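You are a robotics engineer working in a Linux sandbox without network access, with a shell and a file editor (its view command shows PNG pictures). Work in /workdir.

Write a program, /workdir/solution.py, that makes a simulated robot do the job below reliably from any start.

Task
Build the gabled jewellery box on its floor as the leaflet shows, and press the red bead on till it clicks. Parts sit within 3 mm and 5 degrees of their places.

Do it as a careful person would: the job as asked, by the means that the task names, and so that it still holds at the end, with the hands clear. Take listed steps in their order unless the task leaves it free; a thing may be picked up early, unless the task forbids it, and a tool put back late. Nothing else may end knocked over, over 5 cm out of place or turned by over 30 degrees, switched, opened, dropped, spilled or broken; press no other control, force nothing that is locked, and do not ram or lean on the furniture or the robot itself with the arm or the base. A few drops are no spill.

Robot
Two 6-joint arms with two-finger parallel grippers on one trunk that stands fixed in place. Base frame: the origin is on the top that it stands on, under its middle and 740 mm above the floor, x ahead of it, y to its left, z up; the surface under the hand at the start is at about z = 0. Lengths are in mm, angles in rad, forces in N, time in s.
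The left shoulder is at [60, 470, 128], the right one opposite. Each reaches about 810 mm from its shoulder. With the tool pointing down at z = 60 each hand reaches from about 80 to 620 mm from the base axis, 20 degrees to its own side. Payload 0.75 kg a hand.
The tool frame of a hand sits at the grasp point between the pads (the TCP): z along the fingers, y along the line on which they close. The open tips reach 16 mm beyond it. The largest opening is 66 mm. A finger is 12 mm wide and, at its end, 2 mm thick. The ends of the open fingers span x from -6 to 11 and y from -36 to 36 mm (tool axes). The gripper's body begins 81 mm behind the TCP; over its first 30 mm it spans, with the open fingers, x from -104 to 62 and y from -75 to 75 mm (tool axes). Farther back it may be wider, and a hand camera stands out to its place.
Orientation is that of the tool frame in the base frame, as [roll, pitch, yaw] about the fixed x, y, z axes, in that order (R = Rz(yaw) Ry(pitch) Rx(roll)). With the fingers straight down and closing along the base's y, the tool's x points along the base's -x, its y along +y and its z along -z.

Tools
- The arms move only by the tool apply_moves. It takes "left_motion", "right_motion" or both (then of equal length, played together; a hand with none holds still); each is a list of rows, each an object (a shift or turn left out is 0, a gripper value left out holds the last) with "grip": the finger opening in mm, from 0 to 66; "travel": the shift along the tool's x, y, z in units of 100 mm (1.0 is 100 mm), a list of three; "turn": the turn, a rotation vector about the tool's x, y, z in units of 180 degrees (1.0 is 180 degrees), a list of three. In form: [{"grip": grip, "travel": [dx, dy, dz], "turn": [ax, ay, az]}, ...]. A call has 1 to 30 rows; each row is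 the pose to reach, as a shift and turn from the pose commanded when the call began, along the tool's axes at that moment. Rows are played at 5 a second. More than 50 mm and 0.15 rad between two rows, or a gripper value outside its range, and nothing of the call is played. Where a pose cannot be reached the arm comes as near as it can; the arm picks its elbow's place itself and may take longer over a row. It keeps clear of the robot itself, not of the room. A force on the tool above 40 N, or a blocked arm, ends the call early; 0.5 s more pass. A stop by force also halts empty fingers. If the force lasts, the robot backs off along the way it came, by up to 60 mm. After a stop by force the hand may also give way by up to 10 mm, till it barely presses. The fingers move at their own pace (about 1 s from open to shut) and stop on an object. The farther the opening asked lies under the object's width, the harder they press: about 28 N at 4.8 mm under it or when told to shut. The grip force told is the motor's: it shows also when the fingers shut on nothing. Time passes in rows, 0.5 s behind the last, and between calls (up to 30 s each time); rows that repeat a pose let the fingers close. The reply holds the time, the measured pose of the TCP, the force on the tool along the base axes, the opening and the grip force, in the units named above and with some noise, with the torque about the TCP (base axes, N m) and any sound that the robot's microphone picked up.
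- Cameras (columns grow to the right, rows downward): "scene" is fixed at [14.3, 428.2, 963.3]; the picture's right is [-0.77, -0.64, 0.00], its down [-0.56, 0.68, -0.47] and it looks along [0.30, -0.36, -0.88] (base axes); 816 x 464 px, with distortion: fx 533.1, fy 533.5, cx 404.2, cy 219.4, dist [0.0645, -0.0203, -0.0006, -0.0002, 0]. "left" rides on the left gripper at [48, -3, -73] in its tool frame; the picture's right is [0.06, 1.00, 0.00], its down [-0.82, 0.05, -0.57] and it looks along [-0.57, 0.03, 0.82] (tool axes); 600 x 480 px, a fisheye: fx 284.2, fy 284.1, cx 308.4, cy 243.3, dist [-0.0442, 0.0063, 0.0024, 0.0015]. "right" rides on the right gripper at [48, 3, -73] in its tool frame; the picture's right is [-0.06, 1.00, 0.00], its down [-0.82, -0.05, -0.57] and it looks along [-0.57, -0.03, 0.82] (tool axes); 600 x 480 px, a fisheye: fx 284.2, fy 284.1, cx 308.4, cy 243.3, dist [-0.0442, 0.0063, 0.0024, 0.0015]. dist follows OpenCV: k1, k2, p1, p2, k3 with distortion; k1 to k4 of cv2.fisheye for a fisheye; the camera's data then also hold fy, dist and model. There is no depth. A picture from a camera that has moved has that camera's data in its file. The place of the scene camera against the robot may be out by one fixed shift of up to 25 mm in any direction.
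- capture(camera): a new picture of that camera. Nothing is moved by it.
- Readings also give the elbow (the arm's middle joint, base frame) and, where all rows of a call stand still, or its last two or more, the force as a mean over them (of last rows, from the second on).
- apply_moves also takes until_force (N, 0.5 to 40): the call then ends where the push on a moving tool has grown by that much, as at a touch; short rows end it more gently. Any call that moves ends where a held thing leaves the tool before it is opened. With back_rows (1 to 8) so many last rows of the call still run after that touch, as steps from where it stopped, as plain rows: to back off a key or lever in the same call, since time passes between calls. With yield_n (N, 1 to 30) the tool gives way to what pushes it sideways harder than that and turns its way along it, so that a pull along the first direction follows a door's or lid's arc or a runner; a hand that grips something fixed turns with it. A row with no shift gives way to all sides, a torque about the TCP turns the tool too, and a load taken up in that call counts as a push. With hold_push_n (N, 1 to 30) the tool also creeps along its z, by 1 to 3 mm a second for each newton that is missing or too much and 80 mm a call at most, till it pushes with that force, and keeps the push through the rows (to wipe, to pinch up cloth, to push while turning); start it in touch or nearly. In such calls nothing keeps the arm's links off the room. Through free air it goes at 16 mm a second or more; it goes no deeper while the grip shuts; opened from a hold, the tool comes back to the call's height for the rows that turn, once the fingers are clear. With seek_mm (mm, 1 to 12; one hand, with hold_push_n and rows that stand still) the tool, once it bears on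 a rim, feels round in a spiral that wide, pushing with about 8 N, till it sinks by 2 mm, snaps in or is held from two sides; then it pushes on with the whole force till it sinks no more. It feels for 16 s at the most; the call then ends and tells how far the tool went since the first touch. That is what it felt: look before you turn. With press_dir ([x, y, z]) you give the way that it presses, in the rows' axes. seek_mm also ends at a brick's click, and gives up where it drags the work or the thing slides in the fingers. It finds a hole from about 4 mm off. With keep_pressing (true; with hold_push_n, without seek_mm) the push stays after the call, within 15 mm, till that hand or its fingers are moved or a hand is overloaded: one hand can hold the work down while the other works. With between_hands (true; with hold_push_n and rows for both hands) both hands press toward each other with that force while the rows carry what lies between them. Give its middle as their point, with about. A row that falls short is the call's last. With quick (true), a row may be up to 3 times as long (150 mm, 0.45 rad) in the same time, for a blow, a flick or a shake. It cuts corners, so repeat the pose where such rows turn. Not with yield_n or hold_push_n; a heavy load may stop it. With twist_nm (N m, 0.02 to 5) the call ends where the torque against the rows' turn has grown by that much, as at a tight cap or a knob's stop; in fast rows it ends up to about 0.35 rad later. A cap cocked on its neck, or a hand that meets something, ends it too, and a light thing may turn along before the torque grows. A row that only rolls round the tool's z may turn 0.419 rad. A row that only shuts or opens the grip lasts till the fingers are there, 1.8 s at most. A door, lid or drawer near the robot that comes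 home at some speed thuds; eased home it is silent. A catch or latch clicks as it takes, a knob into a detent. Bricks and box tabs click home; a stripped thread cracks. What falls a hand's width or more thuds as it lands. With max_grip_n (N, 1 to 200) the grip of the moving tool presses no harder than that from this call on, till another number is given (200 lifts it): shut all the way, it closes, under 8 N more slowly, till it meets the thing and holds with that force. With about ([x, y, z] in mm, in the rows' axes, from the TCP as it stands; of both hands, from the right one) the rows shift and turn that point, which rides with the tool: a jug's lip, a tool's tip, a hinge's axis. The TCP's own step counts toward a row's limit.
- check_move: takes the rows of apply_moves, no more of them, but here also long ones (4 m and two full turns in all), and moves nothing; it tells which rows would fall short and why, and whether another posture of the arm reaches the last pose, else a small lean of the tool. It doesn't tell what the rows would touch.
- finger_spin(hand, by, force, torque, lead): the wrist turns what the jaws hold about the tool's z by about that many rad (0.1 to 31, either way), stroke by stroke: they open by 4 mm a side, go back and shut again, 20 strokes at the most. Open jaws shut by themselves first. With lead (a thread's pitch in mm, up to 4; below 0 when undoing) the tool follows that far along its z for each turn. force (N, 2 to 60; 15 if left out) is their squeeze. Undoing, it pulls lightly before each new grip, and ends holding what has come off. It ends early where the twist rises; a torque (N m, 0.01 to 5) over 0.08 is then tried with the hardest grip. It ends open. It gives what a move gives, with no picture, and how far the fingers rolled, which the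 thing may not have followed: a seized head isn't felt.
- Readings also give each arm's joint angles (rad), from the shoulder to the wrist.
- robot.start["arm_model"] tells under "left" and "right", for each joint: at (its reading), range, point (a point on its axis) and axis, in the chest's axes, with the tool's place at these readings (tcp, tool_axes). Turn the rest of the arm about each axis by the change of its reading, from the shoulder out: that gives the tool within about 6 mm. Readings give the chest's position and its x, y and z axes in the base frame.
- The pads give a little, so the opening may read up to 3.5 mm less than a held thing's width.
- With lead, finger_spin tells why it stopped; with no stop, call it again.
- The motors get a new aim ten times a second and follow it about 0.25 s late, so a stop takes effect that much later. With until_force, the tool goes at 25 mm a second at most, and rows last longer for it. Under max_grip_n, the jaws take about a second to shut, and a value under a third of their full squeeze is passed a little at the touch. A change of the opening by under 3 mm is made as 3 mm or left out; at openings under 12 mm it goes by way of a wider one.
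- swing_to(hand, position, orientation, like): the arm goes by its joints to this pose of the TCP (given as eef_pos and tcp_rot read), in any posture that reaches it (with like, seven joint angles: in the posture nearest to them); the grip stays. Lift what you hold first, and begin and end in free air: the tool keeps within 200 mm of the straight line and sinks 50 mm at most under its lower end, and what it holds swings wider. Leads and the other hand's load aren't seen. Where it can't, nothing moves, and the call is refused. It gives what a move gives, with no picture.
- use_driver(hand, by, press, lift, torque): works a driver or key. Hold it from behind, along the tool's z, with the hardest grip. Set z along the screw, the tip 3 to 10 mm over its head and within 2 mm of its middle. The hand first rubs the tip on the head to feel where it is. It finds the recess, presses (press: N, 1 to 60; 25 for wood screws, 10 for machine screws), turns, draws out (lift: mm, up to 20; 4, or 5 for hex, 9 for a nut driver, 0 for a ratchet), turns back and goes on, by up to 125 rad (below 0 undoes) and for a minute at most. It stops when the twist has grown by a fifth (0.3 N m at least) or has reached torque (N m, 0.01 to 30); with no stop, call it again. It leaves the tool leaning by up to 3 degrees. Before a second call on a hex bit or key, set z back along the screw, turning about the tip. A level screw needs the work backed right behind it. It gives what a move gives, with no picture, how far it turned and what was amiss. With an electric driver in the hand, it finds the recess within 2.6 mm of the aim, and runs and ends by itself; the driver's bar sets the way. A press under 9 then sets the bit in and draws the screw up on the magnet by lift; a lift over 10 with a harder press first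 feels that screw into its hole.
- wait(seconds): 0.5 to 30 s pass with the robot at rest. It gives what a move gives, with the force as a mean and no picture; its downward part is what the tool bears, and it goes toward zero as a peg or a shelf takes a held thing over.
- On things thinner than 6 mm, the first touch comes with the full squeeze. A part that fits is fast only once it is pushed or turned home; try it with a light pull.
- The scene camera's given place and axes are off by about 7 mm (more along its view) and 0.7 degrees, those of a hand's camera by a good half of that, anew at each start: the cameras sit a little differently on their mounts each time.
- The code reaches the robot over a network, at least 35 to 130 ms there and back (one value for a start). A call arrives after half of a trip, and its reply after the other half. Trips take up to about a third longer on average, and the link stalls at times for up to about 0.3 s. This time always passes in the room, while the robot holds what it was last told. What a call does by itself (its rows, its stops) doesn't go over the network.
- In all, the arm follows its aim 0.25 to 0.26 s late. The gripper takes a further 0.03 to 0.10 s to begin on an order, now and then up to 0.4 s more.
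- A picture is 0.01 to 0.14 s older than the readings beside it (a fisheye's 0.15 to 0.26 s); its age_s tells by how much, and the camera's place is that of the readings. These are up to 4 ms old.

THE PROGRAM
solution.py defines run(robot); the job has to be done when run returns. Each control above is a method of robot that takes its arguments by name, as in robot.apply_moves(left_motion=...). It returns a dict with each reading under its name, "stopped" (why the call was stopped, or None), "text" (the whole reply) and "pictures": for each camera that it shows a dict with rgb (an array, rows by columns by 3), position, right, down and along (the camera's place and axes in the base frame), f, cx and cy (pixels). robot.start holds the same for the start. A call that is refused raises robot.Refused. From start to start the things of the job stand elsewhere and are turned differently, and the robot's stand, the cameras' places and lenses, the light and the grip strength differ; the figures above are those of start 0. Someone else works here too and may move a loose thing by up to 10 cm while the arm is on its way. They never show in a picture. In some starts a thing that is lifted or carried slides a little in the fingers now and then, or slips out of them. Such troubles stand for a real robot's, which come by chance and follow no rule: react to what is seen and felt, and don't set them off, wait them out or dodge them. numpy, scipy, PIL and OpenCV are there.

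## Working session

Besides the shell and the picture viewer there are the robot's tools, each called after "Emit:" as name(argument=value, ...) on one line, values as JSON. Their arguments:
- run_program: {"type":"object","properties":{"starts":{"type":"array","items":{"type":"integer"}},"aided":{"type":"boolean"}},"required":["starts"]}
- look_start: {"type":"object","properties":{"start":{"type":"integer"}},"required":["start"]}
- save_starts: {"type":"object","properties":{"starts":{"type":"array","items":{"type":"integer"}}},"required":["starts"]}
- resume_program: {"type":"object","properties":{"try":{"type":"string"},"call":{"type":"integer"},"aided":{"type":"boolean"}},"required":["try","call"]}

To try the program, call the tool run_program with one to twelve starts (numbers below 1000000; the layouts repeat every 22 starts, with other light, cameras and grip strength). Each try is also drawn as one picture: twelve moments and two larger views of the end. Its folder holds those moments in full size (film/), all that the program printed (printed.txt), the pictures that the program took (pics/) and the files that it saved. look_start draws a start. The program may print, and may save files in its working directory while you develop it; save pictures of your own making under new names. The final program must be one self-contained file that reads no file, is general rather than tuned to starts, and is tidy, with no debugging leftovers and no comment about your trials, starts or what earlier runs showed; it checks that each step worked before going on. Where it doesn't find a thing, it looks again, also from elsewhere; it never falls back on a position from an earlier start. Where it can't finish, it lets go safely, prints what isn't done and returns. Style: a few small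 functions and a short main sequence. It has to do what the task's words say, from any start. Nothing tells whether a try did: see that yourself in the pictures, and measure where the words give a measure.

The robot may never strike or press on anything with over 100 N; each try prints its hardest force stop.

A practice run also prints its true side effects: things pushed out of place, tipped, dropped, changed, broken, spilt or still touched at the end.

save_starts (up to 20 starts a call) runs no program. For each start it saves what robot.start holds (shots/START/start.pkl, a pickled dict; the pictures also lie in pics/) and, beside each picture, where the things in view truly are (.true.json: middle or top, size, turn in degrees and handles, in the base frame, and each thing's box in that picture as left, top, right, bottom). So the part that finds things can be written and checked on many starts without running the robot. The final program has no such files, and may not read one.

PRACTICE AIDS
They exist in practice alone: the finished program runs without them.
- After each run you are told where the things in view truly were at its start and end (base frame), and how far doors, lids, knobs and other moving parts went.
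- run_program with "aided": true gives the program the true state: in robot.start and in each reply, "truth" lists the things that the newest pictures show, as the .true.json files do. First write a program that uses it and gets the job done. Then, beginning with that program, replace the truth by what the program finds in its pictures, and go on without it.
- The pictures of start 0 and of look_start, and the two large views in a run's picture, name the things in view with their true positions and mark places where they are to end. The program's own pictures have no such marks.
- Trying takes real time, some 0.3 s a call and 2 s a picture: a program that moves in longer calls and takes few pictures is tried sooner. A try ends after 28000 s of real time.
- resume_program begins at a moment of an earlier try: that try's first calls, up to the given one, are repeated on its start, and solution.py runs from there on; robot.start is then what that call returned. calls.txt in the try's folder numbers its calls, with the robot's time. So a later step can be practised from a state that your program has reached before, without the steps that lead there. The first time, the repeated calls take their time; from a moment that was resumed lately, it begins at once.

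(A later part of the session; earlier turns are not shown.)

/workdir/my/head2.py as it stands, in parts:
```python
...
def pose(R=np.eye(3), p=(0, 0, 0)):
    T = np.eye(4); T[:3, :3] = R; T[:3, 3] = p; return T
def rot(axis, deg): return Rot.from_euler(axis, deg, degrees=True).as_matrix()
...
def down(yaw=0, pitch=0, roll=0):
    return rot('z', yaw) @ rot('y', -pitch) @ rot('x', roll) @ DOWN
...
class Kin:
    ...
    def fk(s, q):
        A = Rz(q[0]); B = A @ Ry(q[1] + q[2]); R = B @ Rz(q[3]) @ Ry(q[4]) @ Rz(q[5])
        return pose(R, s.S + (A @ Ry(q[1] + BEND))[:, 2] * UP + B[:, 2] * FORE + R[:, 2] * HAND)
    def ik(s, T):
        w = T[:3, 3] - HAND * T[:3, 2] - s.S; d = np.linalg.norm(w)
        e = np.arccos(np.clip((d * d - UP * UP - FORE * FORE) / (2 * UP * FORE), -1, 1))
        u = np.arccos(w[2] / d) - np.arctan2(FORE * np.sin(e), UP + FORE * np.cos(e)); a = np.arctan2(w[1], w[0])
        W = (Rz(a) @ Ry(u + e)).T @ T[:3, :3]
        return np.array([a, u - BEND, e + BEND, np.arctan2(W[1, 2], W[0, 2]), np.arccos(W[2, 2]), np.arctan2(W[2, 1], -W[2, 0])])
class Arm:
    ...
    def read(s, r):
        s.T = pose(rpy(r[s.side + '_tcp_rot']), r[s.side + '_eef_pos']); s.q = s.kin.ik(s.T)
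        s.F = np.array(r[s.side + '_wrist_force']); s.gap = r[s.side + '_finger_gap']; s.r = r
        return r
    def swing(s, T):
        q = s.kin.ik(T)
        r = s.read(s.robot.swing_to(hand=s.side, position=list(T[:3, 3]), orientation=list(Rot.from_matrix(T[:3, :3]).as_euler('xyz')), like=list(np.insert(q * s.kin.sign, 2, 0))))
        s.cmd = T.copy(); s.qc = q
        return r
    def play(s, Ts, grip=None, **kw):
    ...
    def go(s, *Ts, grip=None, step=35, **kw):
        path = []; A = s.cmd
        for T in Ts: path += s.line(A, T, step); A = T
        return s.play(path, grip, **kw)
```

```bash
cd /workdir && cat my/head2.py > solution.py && cat >> solution.py <<'EOF'

import time
def run(robot):
    t0 = time.time()
    L, Rr = Arm(robot, 'left'), Arm(robot, 'right')
    log = []
    L.swing(pose(down(), [300, 300, 220])); Rr.swing(pose(down(), [300, -400, 220]))
    def rec(a, tag, des): log.append((a.side, tag, a.qc.copy(), a.q.copy(), a.F.copy(), a.r['t'], a.T.copy(), des.copy()))
    rng = np.random.default_rng(1)
    for a, mk in ((L, lambda: pose(down(-90, 45), [340 + rng.uniform(-40, 60), -70 + rng.uniform(-60, 80), 110])), (Rr, lambda: pose(down(90, 25), [340 + rng.uniform(-40, 60), -70, 140]))):
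        for trial in range(10):
            G = mk(); qg = a.kin.ik(G); dv = a.kin.ik(pose(p=[0, 0, -10]) @ G) - qg
            best = None
            for az in range(0, 360, 30):
                u = rot('z', az) @ [0.45, 0, 1]; dq = (qg - a.kin.ik(pose(p=10 * u) @ G))
                sc = np.where(np.abs(dv) > 0.004, dq * np.sign(dv), np.abs(dq))[[0, 1, 2, 4]] * [2, 1, 1, 1]
                if best is None or sc.min() > best[0]: best = (sc.min(), u)
            u = best[1]; mode = trial % 2; tag = f'{trial} m{mode}'
            a.swing(pose(p=55 * u) @ G)
            a.go(pose(p=40 * u) @ G, pose(p=30 * u) @ G, step=10); rec(a, tag, pose(p=30 * u) @ G)
            for k, p in enumerate([18 * u, 10 * u, 5 * u, 2 * u, 0 * u, [0, 0, -2], [0, 0, -5], [0, 0, -10]]):
                des = pose(p=p) @ G
                if mode == 0 or k < 2: cmd = a.kin.fk(a.kin.ik(des) + a.qc - a.q)
                else: cmd = pose(p=des[:3, 3] - a.T[:3, 3]) @ a.cmd
                a.play([cmd, cmd]); rec(a, tag, des)
                if k == 1: a.read(robot.wait(seconds=3)); rec(a, tag, des)
        a.swing(pose(down(), [300, 300 if a is L else -400, 220]))
    pickle.dump(log, open('log.pkl', 'wb'))
    print('real', t0, time.time() - t0, 'sim', a.r['t'])
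EOF
cat > my/e5.py <<'EOF'
import pickle,numpy as np,glob,itertools,sys
from scipy.spatial.transform import Rotation as Rot
np.set_printoptions(suppress=True,linewidth=220)
for f in sys.argv[1:]:
  log=pickle.load(open(f,'rb'))
  for (side,tag),g in itertools.groupby(log,lambda l:l[:2]):
    g=list(g)[1:]; d=np.array([l[6][:3,3]-l[7][:3,3] for l in g]); w=np.array([Rot.from_matrix(l[6][:3,:3]@l[7][:3,:3].T).as_rotvec() for l in g])
    print(side[0],tag,' | '.join('%3d%3d%4d'%tuple((x*10).round()) for x in d),' rot',(np.degrees(w[5])*100).round().astype(int))
EOF
```

```text
(no output)
```

Emit:
run_program(starts=[13,7,4])

```text
start 13: the program ran to its end; ended at 284 s after 224 calls; force stops 0; side effects: none; picture: runs/012_start13/film.png
truly, at the start (base frame, mm): grooved post middle [434.0, 312.0, 60.0], turned -90.0 degrees; grooved post middle [376.0, 312.0, 60.0], turned -90.0 degrees; grooved post middle [318.0, 312.0, 60.0], turned -90.0 degrees; grooved post middle [260.0, 312.0, 60.0], turned -90.0 degrees; long wall middle [264.0, -275.0, 50.0], turned -90.0 degrees; short wall middle [264.0, -422.0, 50.0], turned -90.0 degrees; long wall middle [206.0, -275.0, 50.0], turned -90.0 degrees; short wall middle [206.0, -422.0, 50.0], turned -90.0 degrees; ring insert middle [416.0, -275.0, 38.0], turned -90.0 degrees; eaves frame middle [412.0, 170.0, 24.0], turned -90.0 degrees; pointed gable middle [334.0, -422.0, 45.0], turned -90.0 degrees; pointed gable middle [409.0, -422.0, 45.0], turned -90.0 degrees; roof panel middle [303.0, 170.0, 25.0], turned -90.0 degrees; roof panel middle [215.0, 170.0, 25.0], turned -90.0 degrees; ridge beam middle [140.0, -35.0, 11.0], turned 76.0 degrees; ridge bead middle [112.0, 123.0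, 8.0], turned -144.0 degrees
truly, at the end (base frame, mm): grooved post middle [434.0, 312.0, 60.0], turned -90.0 degrees; grooved post middle [376.0, 312.0, 60.0], turned -90.0 degrees; grooved post middle [318.0, 312.0, 60.0], turned -90.0 degrees; grooved post middle [260.0, 312.0, 60.0], turned -90.0 degrees; long wall middle [264.0, -275.0, 50.0], turned -90.0 degrees; short wall middle [264.0, -422.0, 50.0], turned -90.0 degrees; long wall middle [206.0, -275.0, 50.0], turned -90.0 degrees; short wall middle [206.0, -422.0, 50.0], turned -90.0 degrees; ring insert middle [416.0, -275.0, 38.0], turned -90.0 degrees; eaves frame middle [412.0, 170.0, 24.0], turned -90.0 degrees; pointed gable middle [334.0, -422.0, 45.0], turned -90.0 degrees; pointed gable middle [409.0, -422.0, 45.0], turned -90.0 degrees; roof panel middle [303.0, 170.0, 25.0], turned -90.0 degrees; roof panel middle [215.0, 170.0, 25.0], turned -90.0 degrees; ridge beam middle [140.0, -35.0, 11.0], turned 76.0 degrees; ridge bead middle [112.0, 123.0, 8.0], turned -144.0 degrees
real 1798815631.2577245 145.91046714782715 sim 284.3

start 7: the program ran to its end; ended at 296 s after 224 calls; force stops 0; side effects: none; picture: runs/012_start7/film.png
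truly, at the start (base frame, mm): grooved post middle [434.0, 312.0, 60.0], turned -90.0 degrees; grooved post middle [376.0, 312.0, 60.0], turned -90.0 degrees; grooved post middle [318.0, 312.0, 60.0], turned -90.0 degrees; grooved post middle [260.0, 312.0, 60.0], turned -90.0 degrees; long wall middle [264.0, -275.0, 50.0], turned -90.0 degrees; short wall middle [264.0, -422.0, 50.0], turned -90.0 degrees; long wall middle [206.0, -275.0, 50.0], turned -90.0 degrees; short wall middle [206.0, -422.0, 50.0], turned -90.0 degrees; ring insert middle [403.0, -268.0, 38.0], turned 115.0 degrees; eaves frame middle [412.0, 170.0, 24.0], turned -90.0 degrees; pointed gable middle [334.0, -422.0, 45.0], turned -90.0 degrees; pointed gable middle [409.0, -422.0, 45.0], turned -90.0 degrees; roof panel middle [303.0, 170.0, 25.0], turned -90.0 degrees; roof panel middle [167.0, 200.0, 24.0], turned 179.0 degrees; ridge beam middle [138.0, -7.0, 18.0], turned 124.0 degrees; ridge bead middle [102.0, 268.0, 8.0], turned -147.0 degrees
truly, at the end (base frame, mm): grooved post middle [434.0, 312.0, 60.0], turned -90.0 degrees; grooved post middle [376.0, 312.0, 60.0], turned -90.0 degrees; grooved post middle [318.0, 312.0, 60.0], turned -90.0 degrees; grooved post middle [260.0, 312.0, 60.0], turned -90.0 degrees; long wall middle [264.0, -275.0, 50.0], turned -90.0 degrees; short wall middle [264.0, -422.0, 50.0], turned -90.0 degrees; long wall middle [206.0, -275.0, 50.0], turned -90.0 degrees; short wall middle [206.0, -422.0, 50.0], turned -90.0 degrees; ring insert middle [403.0, -268.0, 38.0], turned 115.0 degrees; eaves frame middle [412.0, 170.0, 24.0], turned -90.0 degrees; pointed gable middle [334.0, -422.0, 45.0], turned -90.0 degrees; pointed gable middle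 [409.0, -422.0, 45.0], turned -90.0 degrees; roof panel middle [303.0, 170.0, 25.0], turned -90.0 degrees; roof panel middle [167.0, 200.0, 24.0], turned 179.0 degrees; ridge beam middle [138.0, -7.0, 18.0], turned 124.0 degrees; ridge bead middle [102.0, 268.0, 8.0], turned -147.0 degrees
real 1798815631.2452328 147.7914583683014 sim 295.4

start 4: the program ran to its end; ended at 279 s after 224 calls; force stops 0; side effects: none; picture: runs/012_start4/film.png
truly, at the start (base frame, mm): grooved post middle [484.0, 312.0, 60.0], turned -90.0 degrees; grooved post middle [426.0, 312.0, 60.0], turned -90.0 degrees; grooved post middle [368.0, 312.0, 60.0], turned -90.0 degrees; grooved post middle [310.0, 312.0, 60.0], turned -90.0 degrees; long wall middle [314.0, -275.0, 50.0], turned -90.0 degrees; short wall middle [314.0, -422.0, 50.0], turned -90.0 degrees; long wall middle [256.0, -275.0, 50.0], turned -90.0 degrees; short wall middle [256.0, -422.0, 50.0], turned -90.0 degrees; ring insert middle [413.0, -262.0, 38.0], turned -177.0 degrees; eaves frame middle [462.0, 170.0, 24.0], turned -90.0 degrees; pointed gable middle [384.0, -422.0, 45.0], turned -90.0 degrees; pointed gable middle [459.0, -422.0, 45.0], turned -90.0 degrees; roof panel middle [353.0, 170.0, 25.0], turned -90.0 degrees; roof panel middle [192.0, 97.0, 20.0], turned 77.0 degrees; ridge beam middle [213.0, -130.0, 21.0], turned 173.0 degrees; ridge bead middle [310.0, 56.0, 20.0], turned -70.0 degrees
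truly, at the end (base frame, mm): grooved post middle [484.0, 312.0, 60.0], turned -90.0 degrees; grooved post middle [426.0, 312.0, 60.0], turned -90.0 degrees; grooved post middle [368.0, 312.0, 60.0], turned -90.0 degrees; grooved post middle [310.0, 312.0, 60.0], turned -90.0 degrees; long wall middle [314.0, -275.0, 50.0], turned -90.0 degrees; short wall middle [314.0, -422.0, 50.0], turned -90.0 degrees; long wall middle [256.0, -275.0, 50.0], turned -90.0 degrees; short wall middle [256.0, -422.0, 50.0], turned -90.0 degrees; ring insert middle [413.0, -262.0, 38.0], turned -177.0 degrees; eaves frame middle [462.0, 170.0, 24.0], turned -90.0 degrees; pointed gable middle [384.0, -422.0, 45.0], turned -90.0 degrees; pointed gable middle [459.0, -422.0, 45.0], turned -90.0 degrees; roof panel middle [353.0, 170.0, 25.0], turned -90.0 degrees; roof panel middle [192.0, 97.0, 20.0], turned 77.0 degrees; ridge beam middle [213.0, -130.0, 21.0], turned 173.0 degrees; ridge bead middle [310.0, 56.0, 20.0], turned -70.0 degrees
real 1798815631.3152368 138.71107983589172 sim 278.9
```

```bash
cd /workdir && python3 my/e5.py runs/012_start13/log.pkl runs/012_start7/log.pkl
```

```text
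l 0 m0  -4  1  -8 |   3 -3  -2 |  -2  2 -29 |   5 -7  28 |   2  4   5 |  -1 -7   5 | -11 -5   5 | -19 -8   7 | -15-12 -10  rot [  2 -55 -13]
l 1 m1  -8 -1  -6 |   5 -6  13 |  -3 -6   2 |   6  5  12 |   1-12   0 |   1  0   2 | -10  2   5 | -11 -4  -2 | -15 -6   6  rot [  2 -23   1]
l 2 m0   1  7  -2 |  -3 -4  -3 |  -1 -2 -18 |   4  3  -1 |   2  4  -1 |  -3  0  -5 |  -3  2  -1 |   7 -5  15 |   0 -2  -8  rot [ -3  -6 -15]
l 3 m1   5 -1  -1 |  -6  4 -16 |  -7  9 -30 |  -1 13  -9 | -15  4  -2 |  -2  3 -30 |   0  1  -5 |   2 -1  23 |  20-18  58  rot [48 80  8]
l 4 m0   4  9 -20 |  -8 -7  20 |  -6 -3   4 |  -8 -9   0 |  -1  2   0 |  12  6   5 |  19  1  -6 |  16  5   5 |  10 12 -12  rot [ 2 15 15]
l 5 m1   4 15 -16 |  -5  1  18 |  -7  7   4 |   2  1   1 |  -1 -8  12 |   6  2   1 |   4  7  -3 |   6  6  -2 |  11  4  10  rot [ 19 -23  -5]
l 6 m0  -4 -3  -4 |   0 -3  25 | -10  2   9 |   3 -5  15 |   3  4   0 |  -6 12 -16 |   4  1  10 |  -2-12  13 |  -9 -5  -3  rot [ 48  23 -33]
l 7 m1  16  9 -12 |   0  7   3 |  -1 10 -10 |  -6 -6   2 |  -4 -9  19 |  -1  2   1 |   4 -5  -2 |   0  4   3 |  -3  3  -5  rot [  2  -2 -20]
l 8 m0  14  9   1 |  -7 -6 -10 |  -7  0 -22 |   1  1  -4 | -12 -4   9 |  -4 -1   3 |  10 -3   9 |  12  3   3 |  -3  4   6  rot [ -9  23 -10]
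l 9 m1  12  1 -15 | -11 -2  15 | -11  5  -1 |  -4  1 -23 |   5  1   4 |   1-10  25 |   1 -7  13 |   0  4  -7 |   2 -4   2  rot [ 2 31 -1]
r 0 m0   8 -8  -8 |  -2  2  -5 |  -9  5 -19 |   1-13   0 |  -8 17  23 | -13  5  -3 | -15  1   2 |  -3 10   6 |   2  2   5  rot [ 15   8 -37]
r 1 m1   9  7   2 |  -5 -4  -4 | -10 -3 -14 |   0 -7   4 |   6  6   5 |   2 -2   9 |  -4  0  -5 |  -5  2   2 |  -5  4   6  rot [ -2   3 -11]
r 2 m0  -8  4   0 |   3 -5  -5 |  -2 -5 -16 |   7 -4  -5 | -11 -2  -7 |  -8  3  -2 |   0 19  -8 |  -2 19   5 | -11 -2  -3  rot [-30 -19  42]
r 3 m1   3  2   0 | -10  8  -2 |  -6  2 -13 |   2  5   5 |   3  0   2 |   1 -1   2 |   3 -2  -6 |   1  0   9 |   0 -3   6  rot [21 19 25]
r 4 m0   0  7 -35 |  -2  8  46 |   2  2  41 |  -2  1  32 |  -9  2  -4 |  -4 -8 -24 |  -8-11  -9 |  15  3  21 |  17  1  21  rot [-42  -3  20]
r 5 m1  -4  8  18 |  14 -4  -9 |   8 -7 -19 |   3  3   9 |   4 -6  -3 |  -9  2   2 |  -9 -2   0 |  -7  4   1 |  -7  8   1  rot [10  8 -3]
r 6 m0  -6  4   9 |   5 -7  -3 |   3 -8 -13 |   6  2  10 |  15  1   7 | -11  0 -27 | -12  0  -9 |   1  5  18 | -11 14  19  rot [ -2  19 -10]
r 7 m1  12 -8 -11 |  -2 -2  12 |  -3 -1   3 |  -5  3  10 |  11  0  -6 |  -3  9  -4 | -10  5  -1 | -11  5  -8 |  -6 12   8  rot [21 -3  9]
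r 8 m0  -1  2 -11 |  -2  1   1 |  -6  0  -9 |   8  7  15 | -12 -7 -10 |  15  6  14 |  -6 -1   2 |  -5  0   1 |   0  3   4  rot [ 32 -29 -26]
r 9 m1  10-11 -10 |  -8  7   5 |  -9  2  -8 |   1 -9  13 |   1  8   0 |  -2 -6 -14 |  -1 -5  -7 |   3 -4  -2 |  12  5  23  rot [-13  -8   6]
l 0 m0   0  3 -20 |  -2 -2  20 |  -4 -4  10 |   6  0  12 |  -3 -9   0 |  -2  0  11 | -10  4  -8 | -21 12 -38 | -28 -4 -10  rot [-21  15  -2]
l 1 m1  -7  4  -5 |   2 -8   4 |  -2 -6  -8 |   0-11   6 |   3  1  -7 |  10  8   9 |  -6  5   8 |  -4  0  -8 |  -6  4  -4  rot [-32  -6 -32]
l 2 m0  14  6   1 | -14 -3   0 | -12  3 -12 |  -9  1 -14 | -16 -3   2 |  18 -5  13 |  24  0   4 |  20  4   9 |   9  3  11  rot [-32  -6  13]
l 3 m1  -3 -7 -16 |   2  1   9 |   5  2  -7 |  -9 -4   6 |   9  7   0 |   3 -3  13 |   1  9  -8 |   3  6  -4 |   9 -1  12  rot [-9  6 -5]
l 4 m0  25  7  -8 |  -9 -3 -18 | -10  0 -26 | -15 -1 -26 | -11 -1  -4 |  12 -1  20 |  38  2  -7 |  15 16 -21 |   8  5  40  rot [-21  -6 -44]
l 5 m1   3  2   4 |   5  3  -3 |   4  7 -12 |   1 -3  19 |   0 -6   9 |  -5  5  -8 |  -7  7 -21 |  -7  7   8 |   6 -6   6  rot [-21 -23  12]
l 6 m0  -9 -2 -25 |   9  4  47 |   4  4  39 |   8-13   6 | -12 -2 -12 | -14 10 -22 | -32 15  -6 | -19 -6  -3 |  13-12  33  rot [ 2 15 32]
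l 7 m1  19 22  -8 |  -2 -9   0 |  -5 -7 -11 |   4 -9   2 |   2-10  -3 |  -9  5 -15 |  -9  6   2 |   6 12   0 |  21  3  12  rot [ -9   2 -13]
l 8 m0   5 -1   9 |  -5 -5  12 |  -4 -1   3 |  -7 -7   2 |   9 -2   1 |   0 -2  10 |  10  8   0 | -14  3  -9 |  -7  3 -12  rot [  8 -11 -23]
l 9 m1  13 12  -4 |  -8 -7  -3 |  -9 -1 -13 |  -8 -3  16 |  -2 17  -7 |  -8 14 -31 |  -5  7 -18 |   3 -5  -4 |  13-16  50  rot [48 15  4]
r 0 m0 -22  3   1 |   4 -4   6 |   1 -7  -3 |  18 -8  -7 |   2  4   1 |   4 -1   0 |  -3  4   2 |  -3  6  15 | -10  1 -13  rot [ -2  -3 -20]
r 1 m1  -1  4 -10 |  -2  1  -7 |  -5  2 -16 |  -7 -3   9 |  -3 -4   8 |   5 -9   9 |  10 -2  -7 |  -7  6  -1 | -10 10   5  rot [ 10  39 -40]
r 2 m0   6 10  10 |  -2 -7  -1 | -10 -4 -11 |   5 -6  14 |  -9  1 -16 |  -1-16 -12 |   9  5  13 |  -3 13   6 | -17  2   9  rot [-31   3  29]
r 3 m1   4 -6  -5 | -11 10  -4 | -11  7 -12 |   1 -3   8 |  -1  6   2 |   8 -1   0 |   5 -6   2 |  11 -3  -1 |   7 -7   0  rot [ 10 -19  13]
r 4 m0   8  0   5 |  -6  0  24 |  -8 -3  13 | -10  5  14 |   9  0   9 |   3  6   1 |   4 -3 -16 |   9 -2  -3 |   2 -5 -22  rot [-2 -8 -5]
r 5 m1   6  4  23 |  -2  1  -6 |  -6  1 -16 |   2  2  14 |  -7 -2   1 |  -2 -5  -8 |  -1 -5   2 |   4 11  10 |  -5  7   4  rot [-8 29 -5]
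r 6 m0  -6 -7 -11 |  10-11   2 |   0 -7  -4 |  -6 11   5 |  -7 -3 -11 | -10 11  12 |  -1 -4   3 |   6  0  -2 |   9-13 -17  rot [50  8 43]
r 7 m1 -12 -1  -8 |  14 -9  17 |  10-11   9 |   5  3   9 |  -3  0 -12 |  -3 -1   2 |  -5 -2   0 |  -1  5   4 |  -7  1  11  rot [ -2   8 -15]
r 8 m0 -13  4  -5 |   7 -4   4 |   6  4 -10 |  -3-17  -2 | -13 -1   3 |  -6 -6  -1 |   8 16  17 |  -7 11   1 | -13  9   2  rot [-31   8   3]
r 9 m1   5 12  -2 | -12  2 -32 | -13 -5 -38 | -13 -7   2 |  -4-10   5 |  -2  3 -21 |   9 -1  -1 |  19  6  32 |  10 -2   6  rot [-42   8  -9]
```

```bash
cd /workdir && python3 - <<'EOF'
import pickle,numpy as np,itertools
np.set_printoptions(suppress=True,linewidth=220)
for f in ['runs/012_start13/log.pkl','runs/012_start4/log.pkl']:
  log=pickle.load(open(f,'rb'))
  for (side,tag),g in itertools.groupby(log,lambda l:l[:2]):
    g=list(g)
    if tag[0] not in '0134': continue
    o=np.array([l[2]-l[3] for l in g])*1000; d=(g[5][2]-g[0][2])*1000
    print(side[0],tag,' | '.join('(%d) '%d[j]+' '.join('%d'%round(x) for x in o[:,j]) for j in (0,1,2,4)))
EOF
```

```text
l 0 m0 (-33) -6 -7 -7 -5 -6 -9 -6 -3 1 5 | (17) -8 -10 -12 -12 -11 -10 -9 -7 -6 -9 | (59) 3 2 6 -3 4 2 2 1 4 6 | (-83) -6 -8 -11 0 -7 -10 -4 -2 -6 -8
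l 1 m1 (-34) -6 -4 -3 -2 -4 -2 -2 -1 1 3 | (27) -9 -8 -7 -8 -6 -9 -9 -6 -7 -5 | (50) -3 -5 -3 -4 -2 0 2 0 0 -1 | (-83) -5 -3 0 0 -4 -1 -3 -3 -5 -4
l 3 m1 (28) 4 6 5 4 3 5 5 4 4 4 | (25) -10 -11 -11 -12 -9 -7 -11 -11 -9 -7 | (20) -1 2 -5 -6 -14 -17 -19 -20 -16 -5 | (-34) -6 -5 -3 -3 -1 -3 -2 -1 -5 -4
l 4 m0 (29) 5 5 6 6 7 7 5 3 0 -2 | (9) -10 -12 -9 -11 -12 -10 -11 -14 -18 -15 | (51) -4 -3 -3 -5 -5 -7 -4 0 10 0 | (-55) -2 -6 -4 -3 -2 0 -4 -4 -14 -5
r 0 m0 (33) 4 7 6 4 6 2 0 -3 -5 -4 | (18) -9 -11 -10 -11 -11 -10 -6 -3 -4 -7 | (47) 2 2 -2 -5 -4 2 -5 -10 -5 1 | (-88) -5 -6 -1 2 -4 -7 0 2 -1 -9
r 1 m1 (32) 4 4 3 2 4 4 5 3 2 1 | (28) -8 -10 -7 -8 -7 -9 -8 -6 -7 -6 | (40) -1 2 -4 -4 -5 0 1 -3 -1 -1 | (-85) -6 -4 2 1 -1 -2 -4 0 -3 -3
r 3 m1 (-33) -5 -5 -7 -4 -4 -4 -4 -3 -2 -2 | (20) -6 -7 -8 -9 -10 -10 -10 -10 -11 -9 | (46) -5 -3 -1 -4 0 -1 0 -1 2 2 | (-65) -2 -2 -5 -4 -6 -3 -4 -2 -6 -7
r 4 m0 (-32) -3 -5 -7 -7 -6 -5 -6 -7 -5 -2 | (19) -15 -20 -17 -17 -9 -7 -9 -9 -10 -8 | (50) -1 -4 5 4 0 -6 -9 -10 -2 -1 | (-68) -7 -1 -8 -8 -3 2 2 -3 -7 -3
l 0 m0 (-33) -6 -3 -7 -7 -5 -7 -6 -4 -2 0 | (19) -6 -7 -7 -8 -9 -8 -8 -9 -10 -12 | (52) -4 1 -4 -5 -4 -2 -1 -4 -1 4 | (-78) 0 -4 -1 -3 -3 -5 -4 0 -1 -5
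l 1 m1 (-34) -5 -7 -5 -5 -4 -6 -4 -3 -1 1 | (26) -8 -9 -7 -9 -7 -8 -8 -6 -8 -4 | (54) -2 1 -1 -2 -1 0 0 -4 -2 -5 | (-82) 1 -6 -1 -1 -1 -2 -1 -1 -2 0
l 3 m1 (29) 5 4 7 7 7 7 8 8 8 7 | (23) -7 -9 -7 -7 -8 -5 -7 -9 -9 -9 | (30) -5 -3 -5 -7 -7 -8 -5 -4 -7 -5 | (-42) -4 -5 -1 -1 -1 0 0 1 2 2
l 4 m0 (27) 6 4 4 4 5 6 6 4 3 2 | (11) -12 -17 -16 -14 -9 -7 -12 -16 -18 -15 | (51) 3 -10 -5 -12 -5 -14 -14 -10 -1 -3 | (-56) -9 2 -2 3 -3 2 -6 -6 -9 -4
r 0 m0 (33) 5 2 3 3 6 3 0 -2 -3 -5 | (18) -6 -7 -9 -8 -10 -8 -8 -7 -9 -6 | (50) -4 -1 -2 -5 -1 -9 -13 -13 -5 -8 | (-93) 0 -3 0 1 -9 6 -1 0 -3 3
r 1 m1 (32) 5 2 2 2 3 4 3 3 4 4 | (23) -4 -8 -4 -5 -7 -6 -5 -5 -6 -5 | (48) -7 -1 -9 -9 -5 -6 -5 -3 -4 -6 | (-95) 1 -8 2 1 2 2 2 0 1 2
r 3 m1 (-30) -5 -3 -5 -5 -6 -6 -5 -4 -3 -1 | (18) -5 -10 -10 -11 -10 -8 -9 -9 -10 -11 | (49) -5 0 3 0 1 1 0 0 3 3 | (-70) -3 -6 -9 -8 -6 -8 -6 -6 -7 -8
r 4 m0 (-30) -5 -4 -4 -4 -4 -7 -5 -4 -1 1 | (22) -14 -17 -12 -12 -6 -5 -5 -8 -10 -7 | (45) -3 -3 -6 -9 -5 -5 -6 -4 -2 -2 | (-67) -5 -5 -1 1 -2 -1 -2 -3 -4 -7
```

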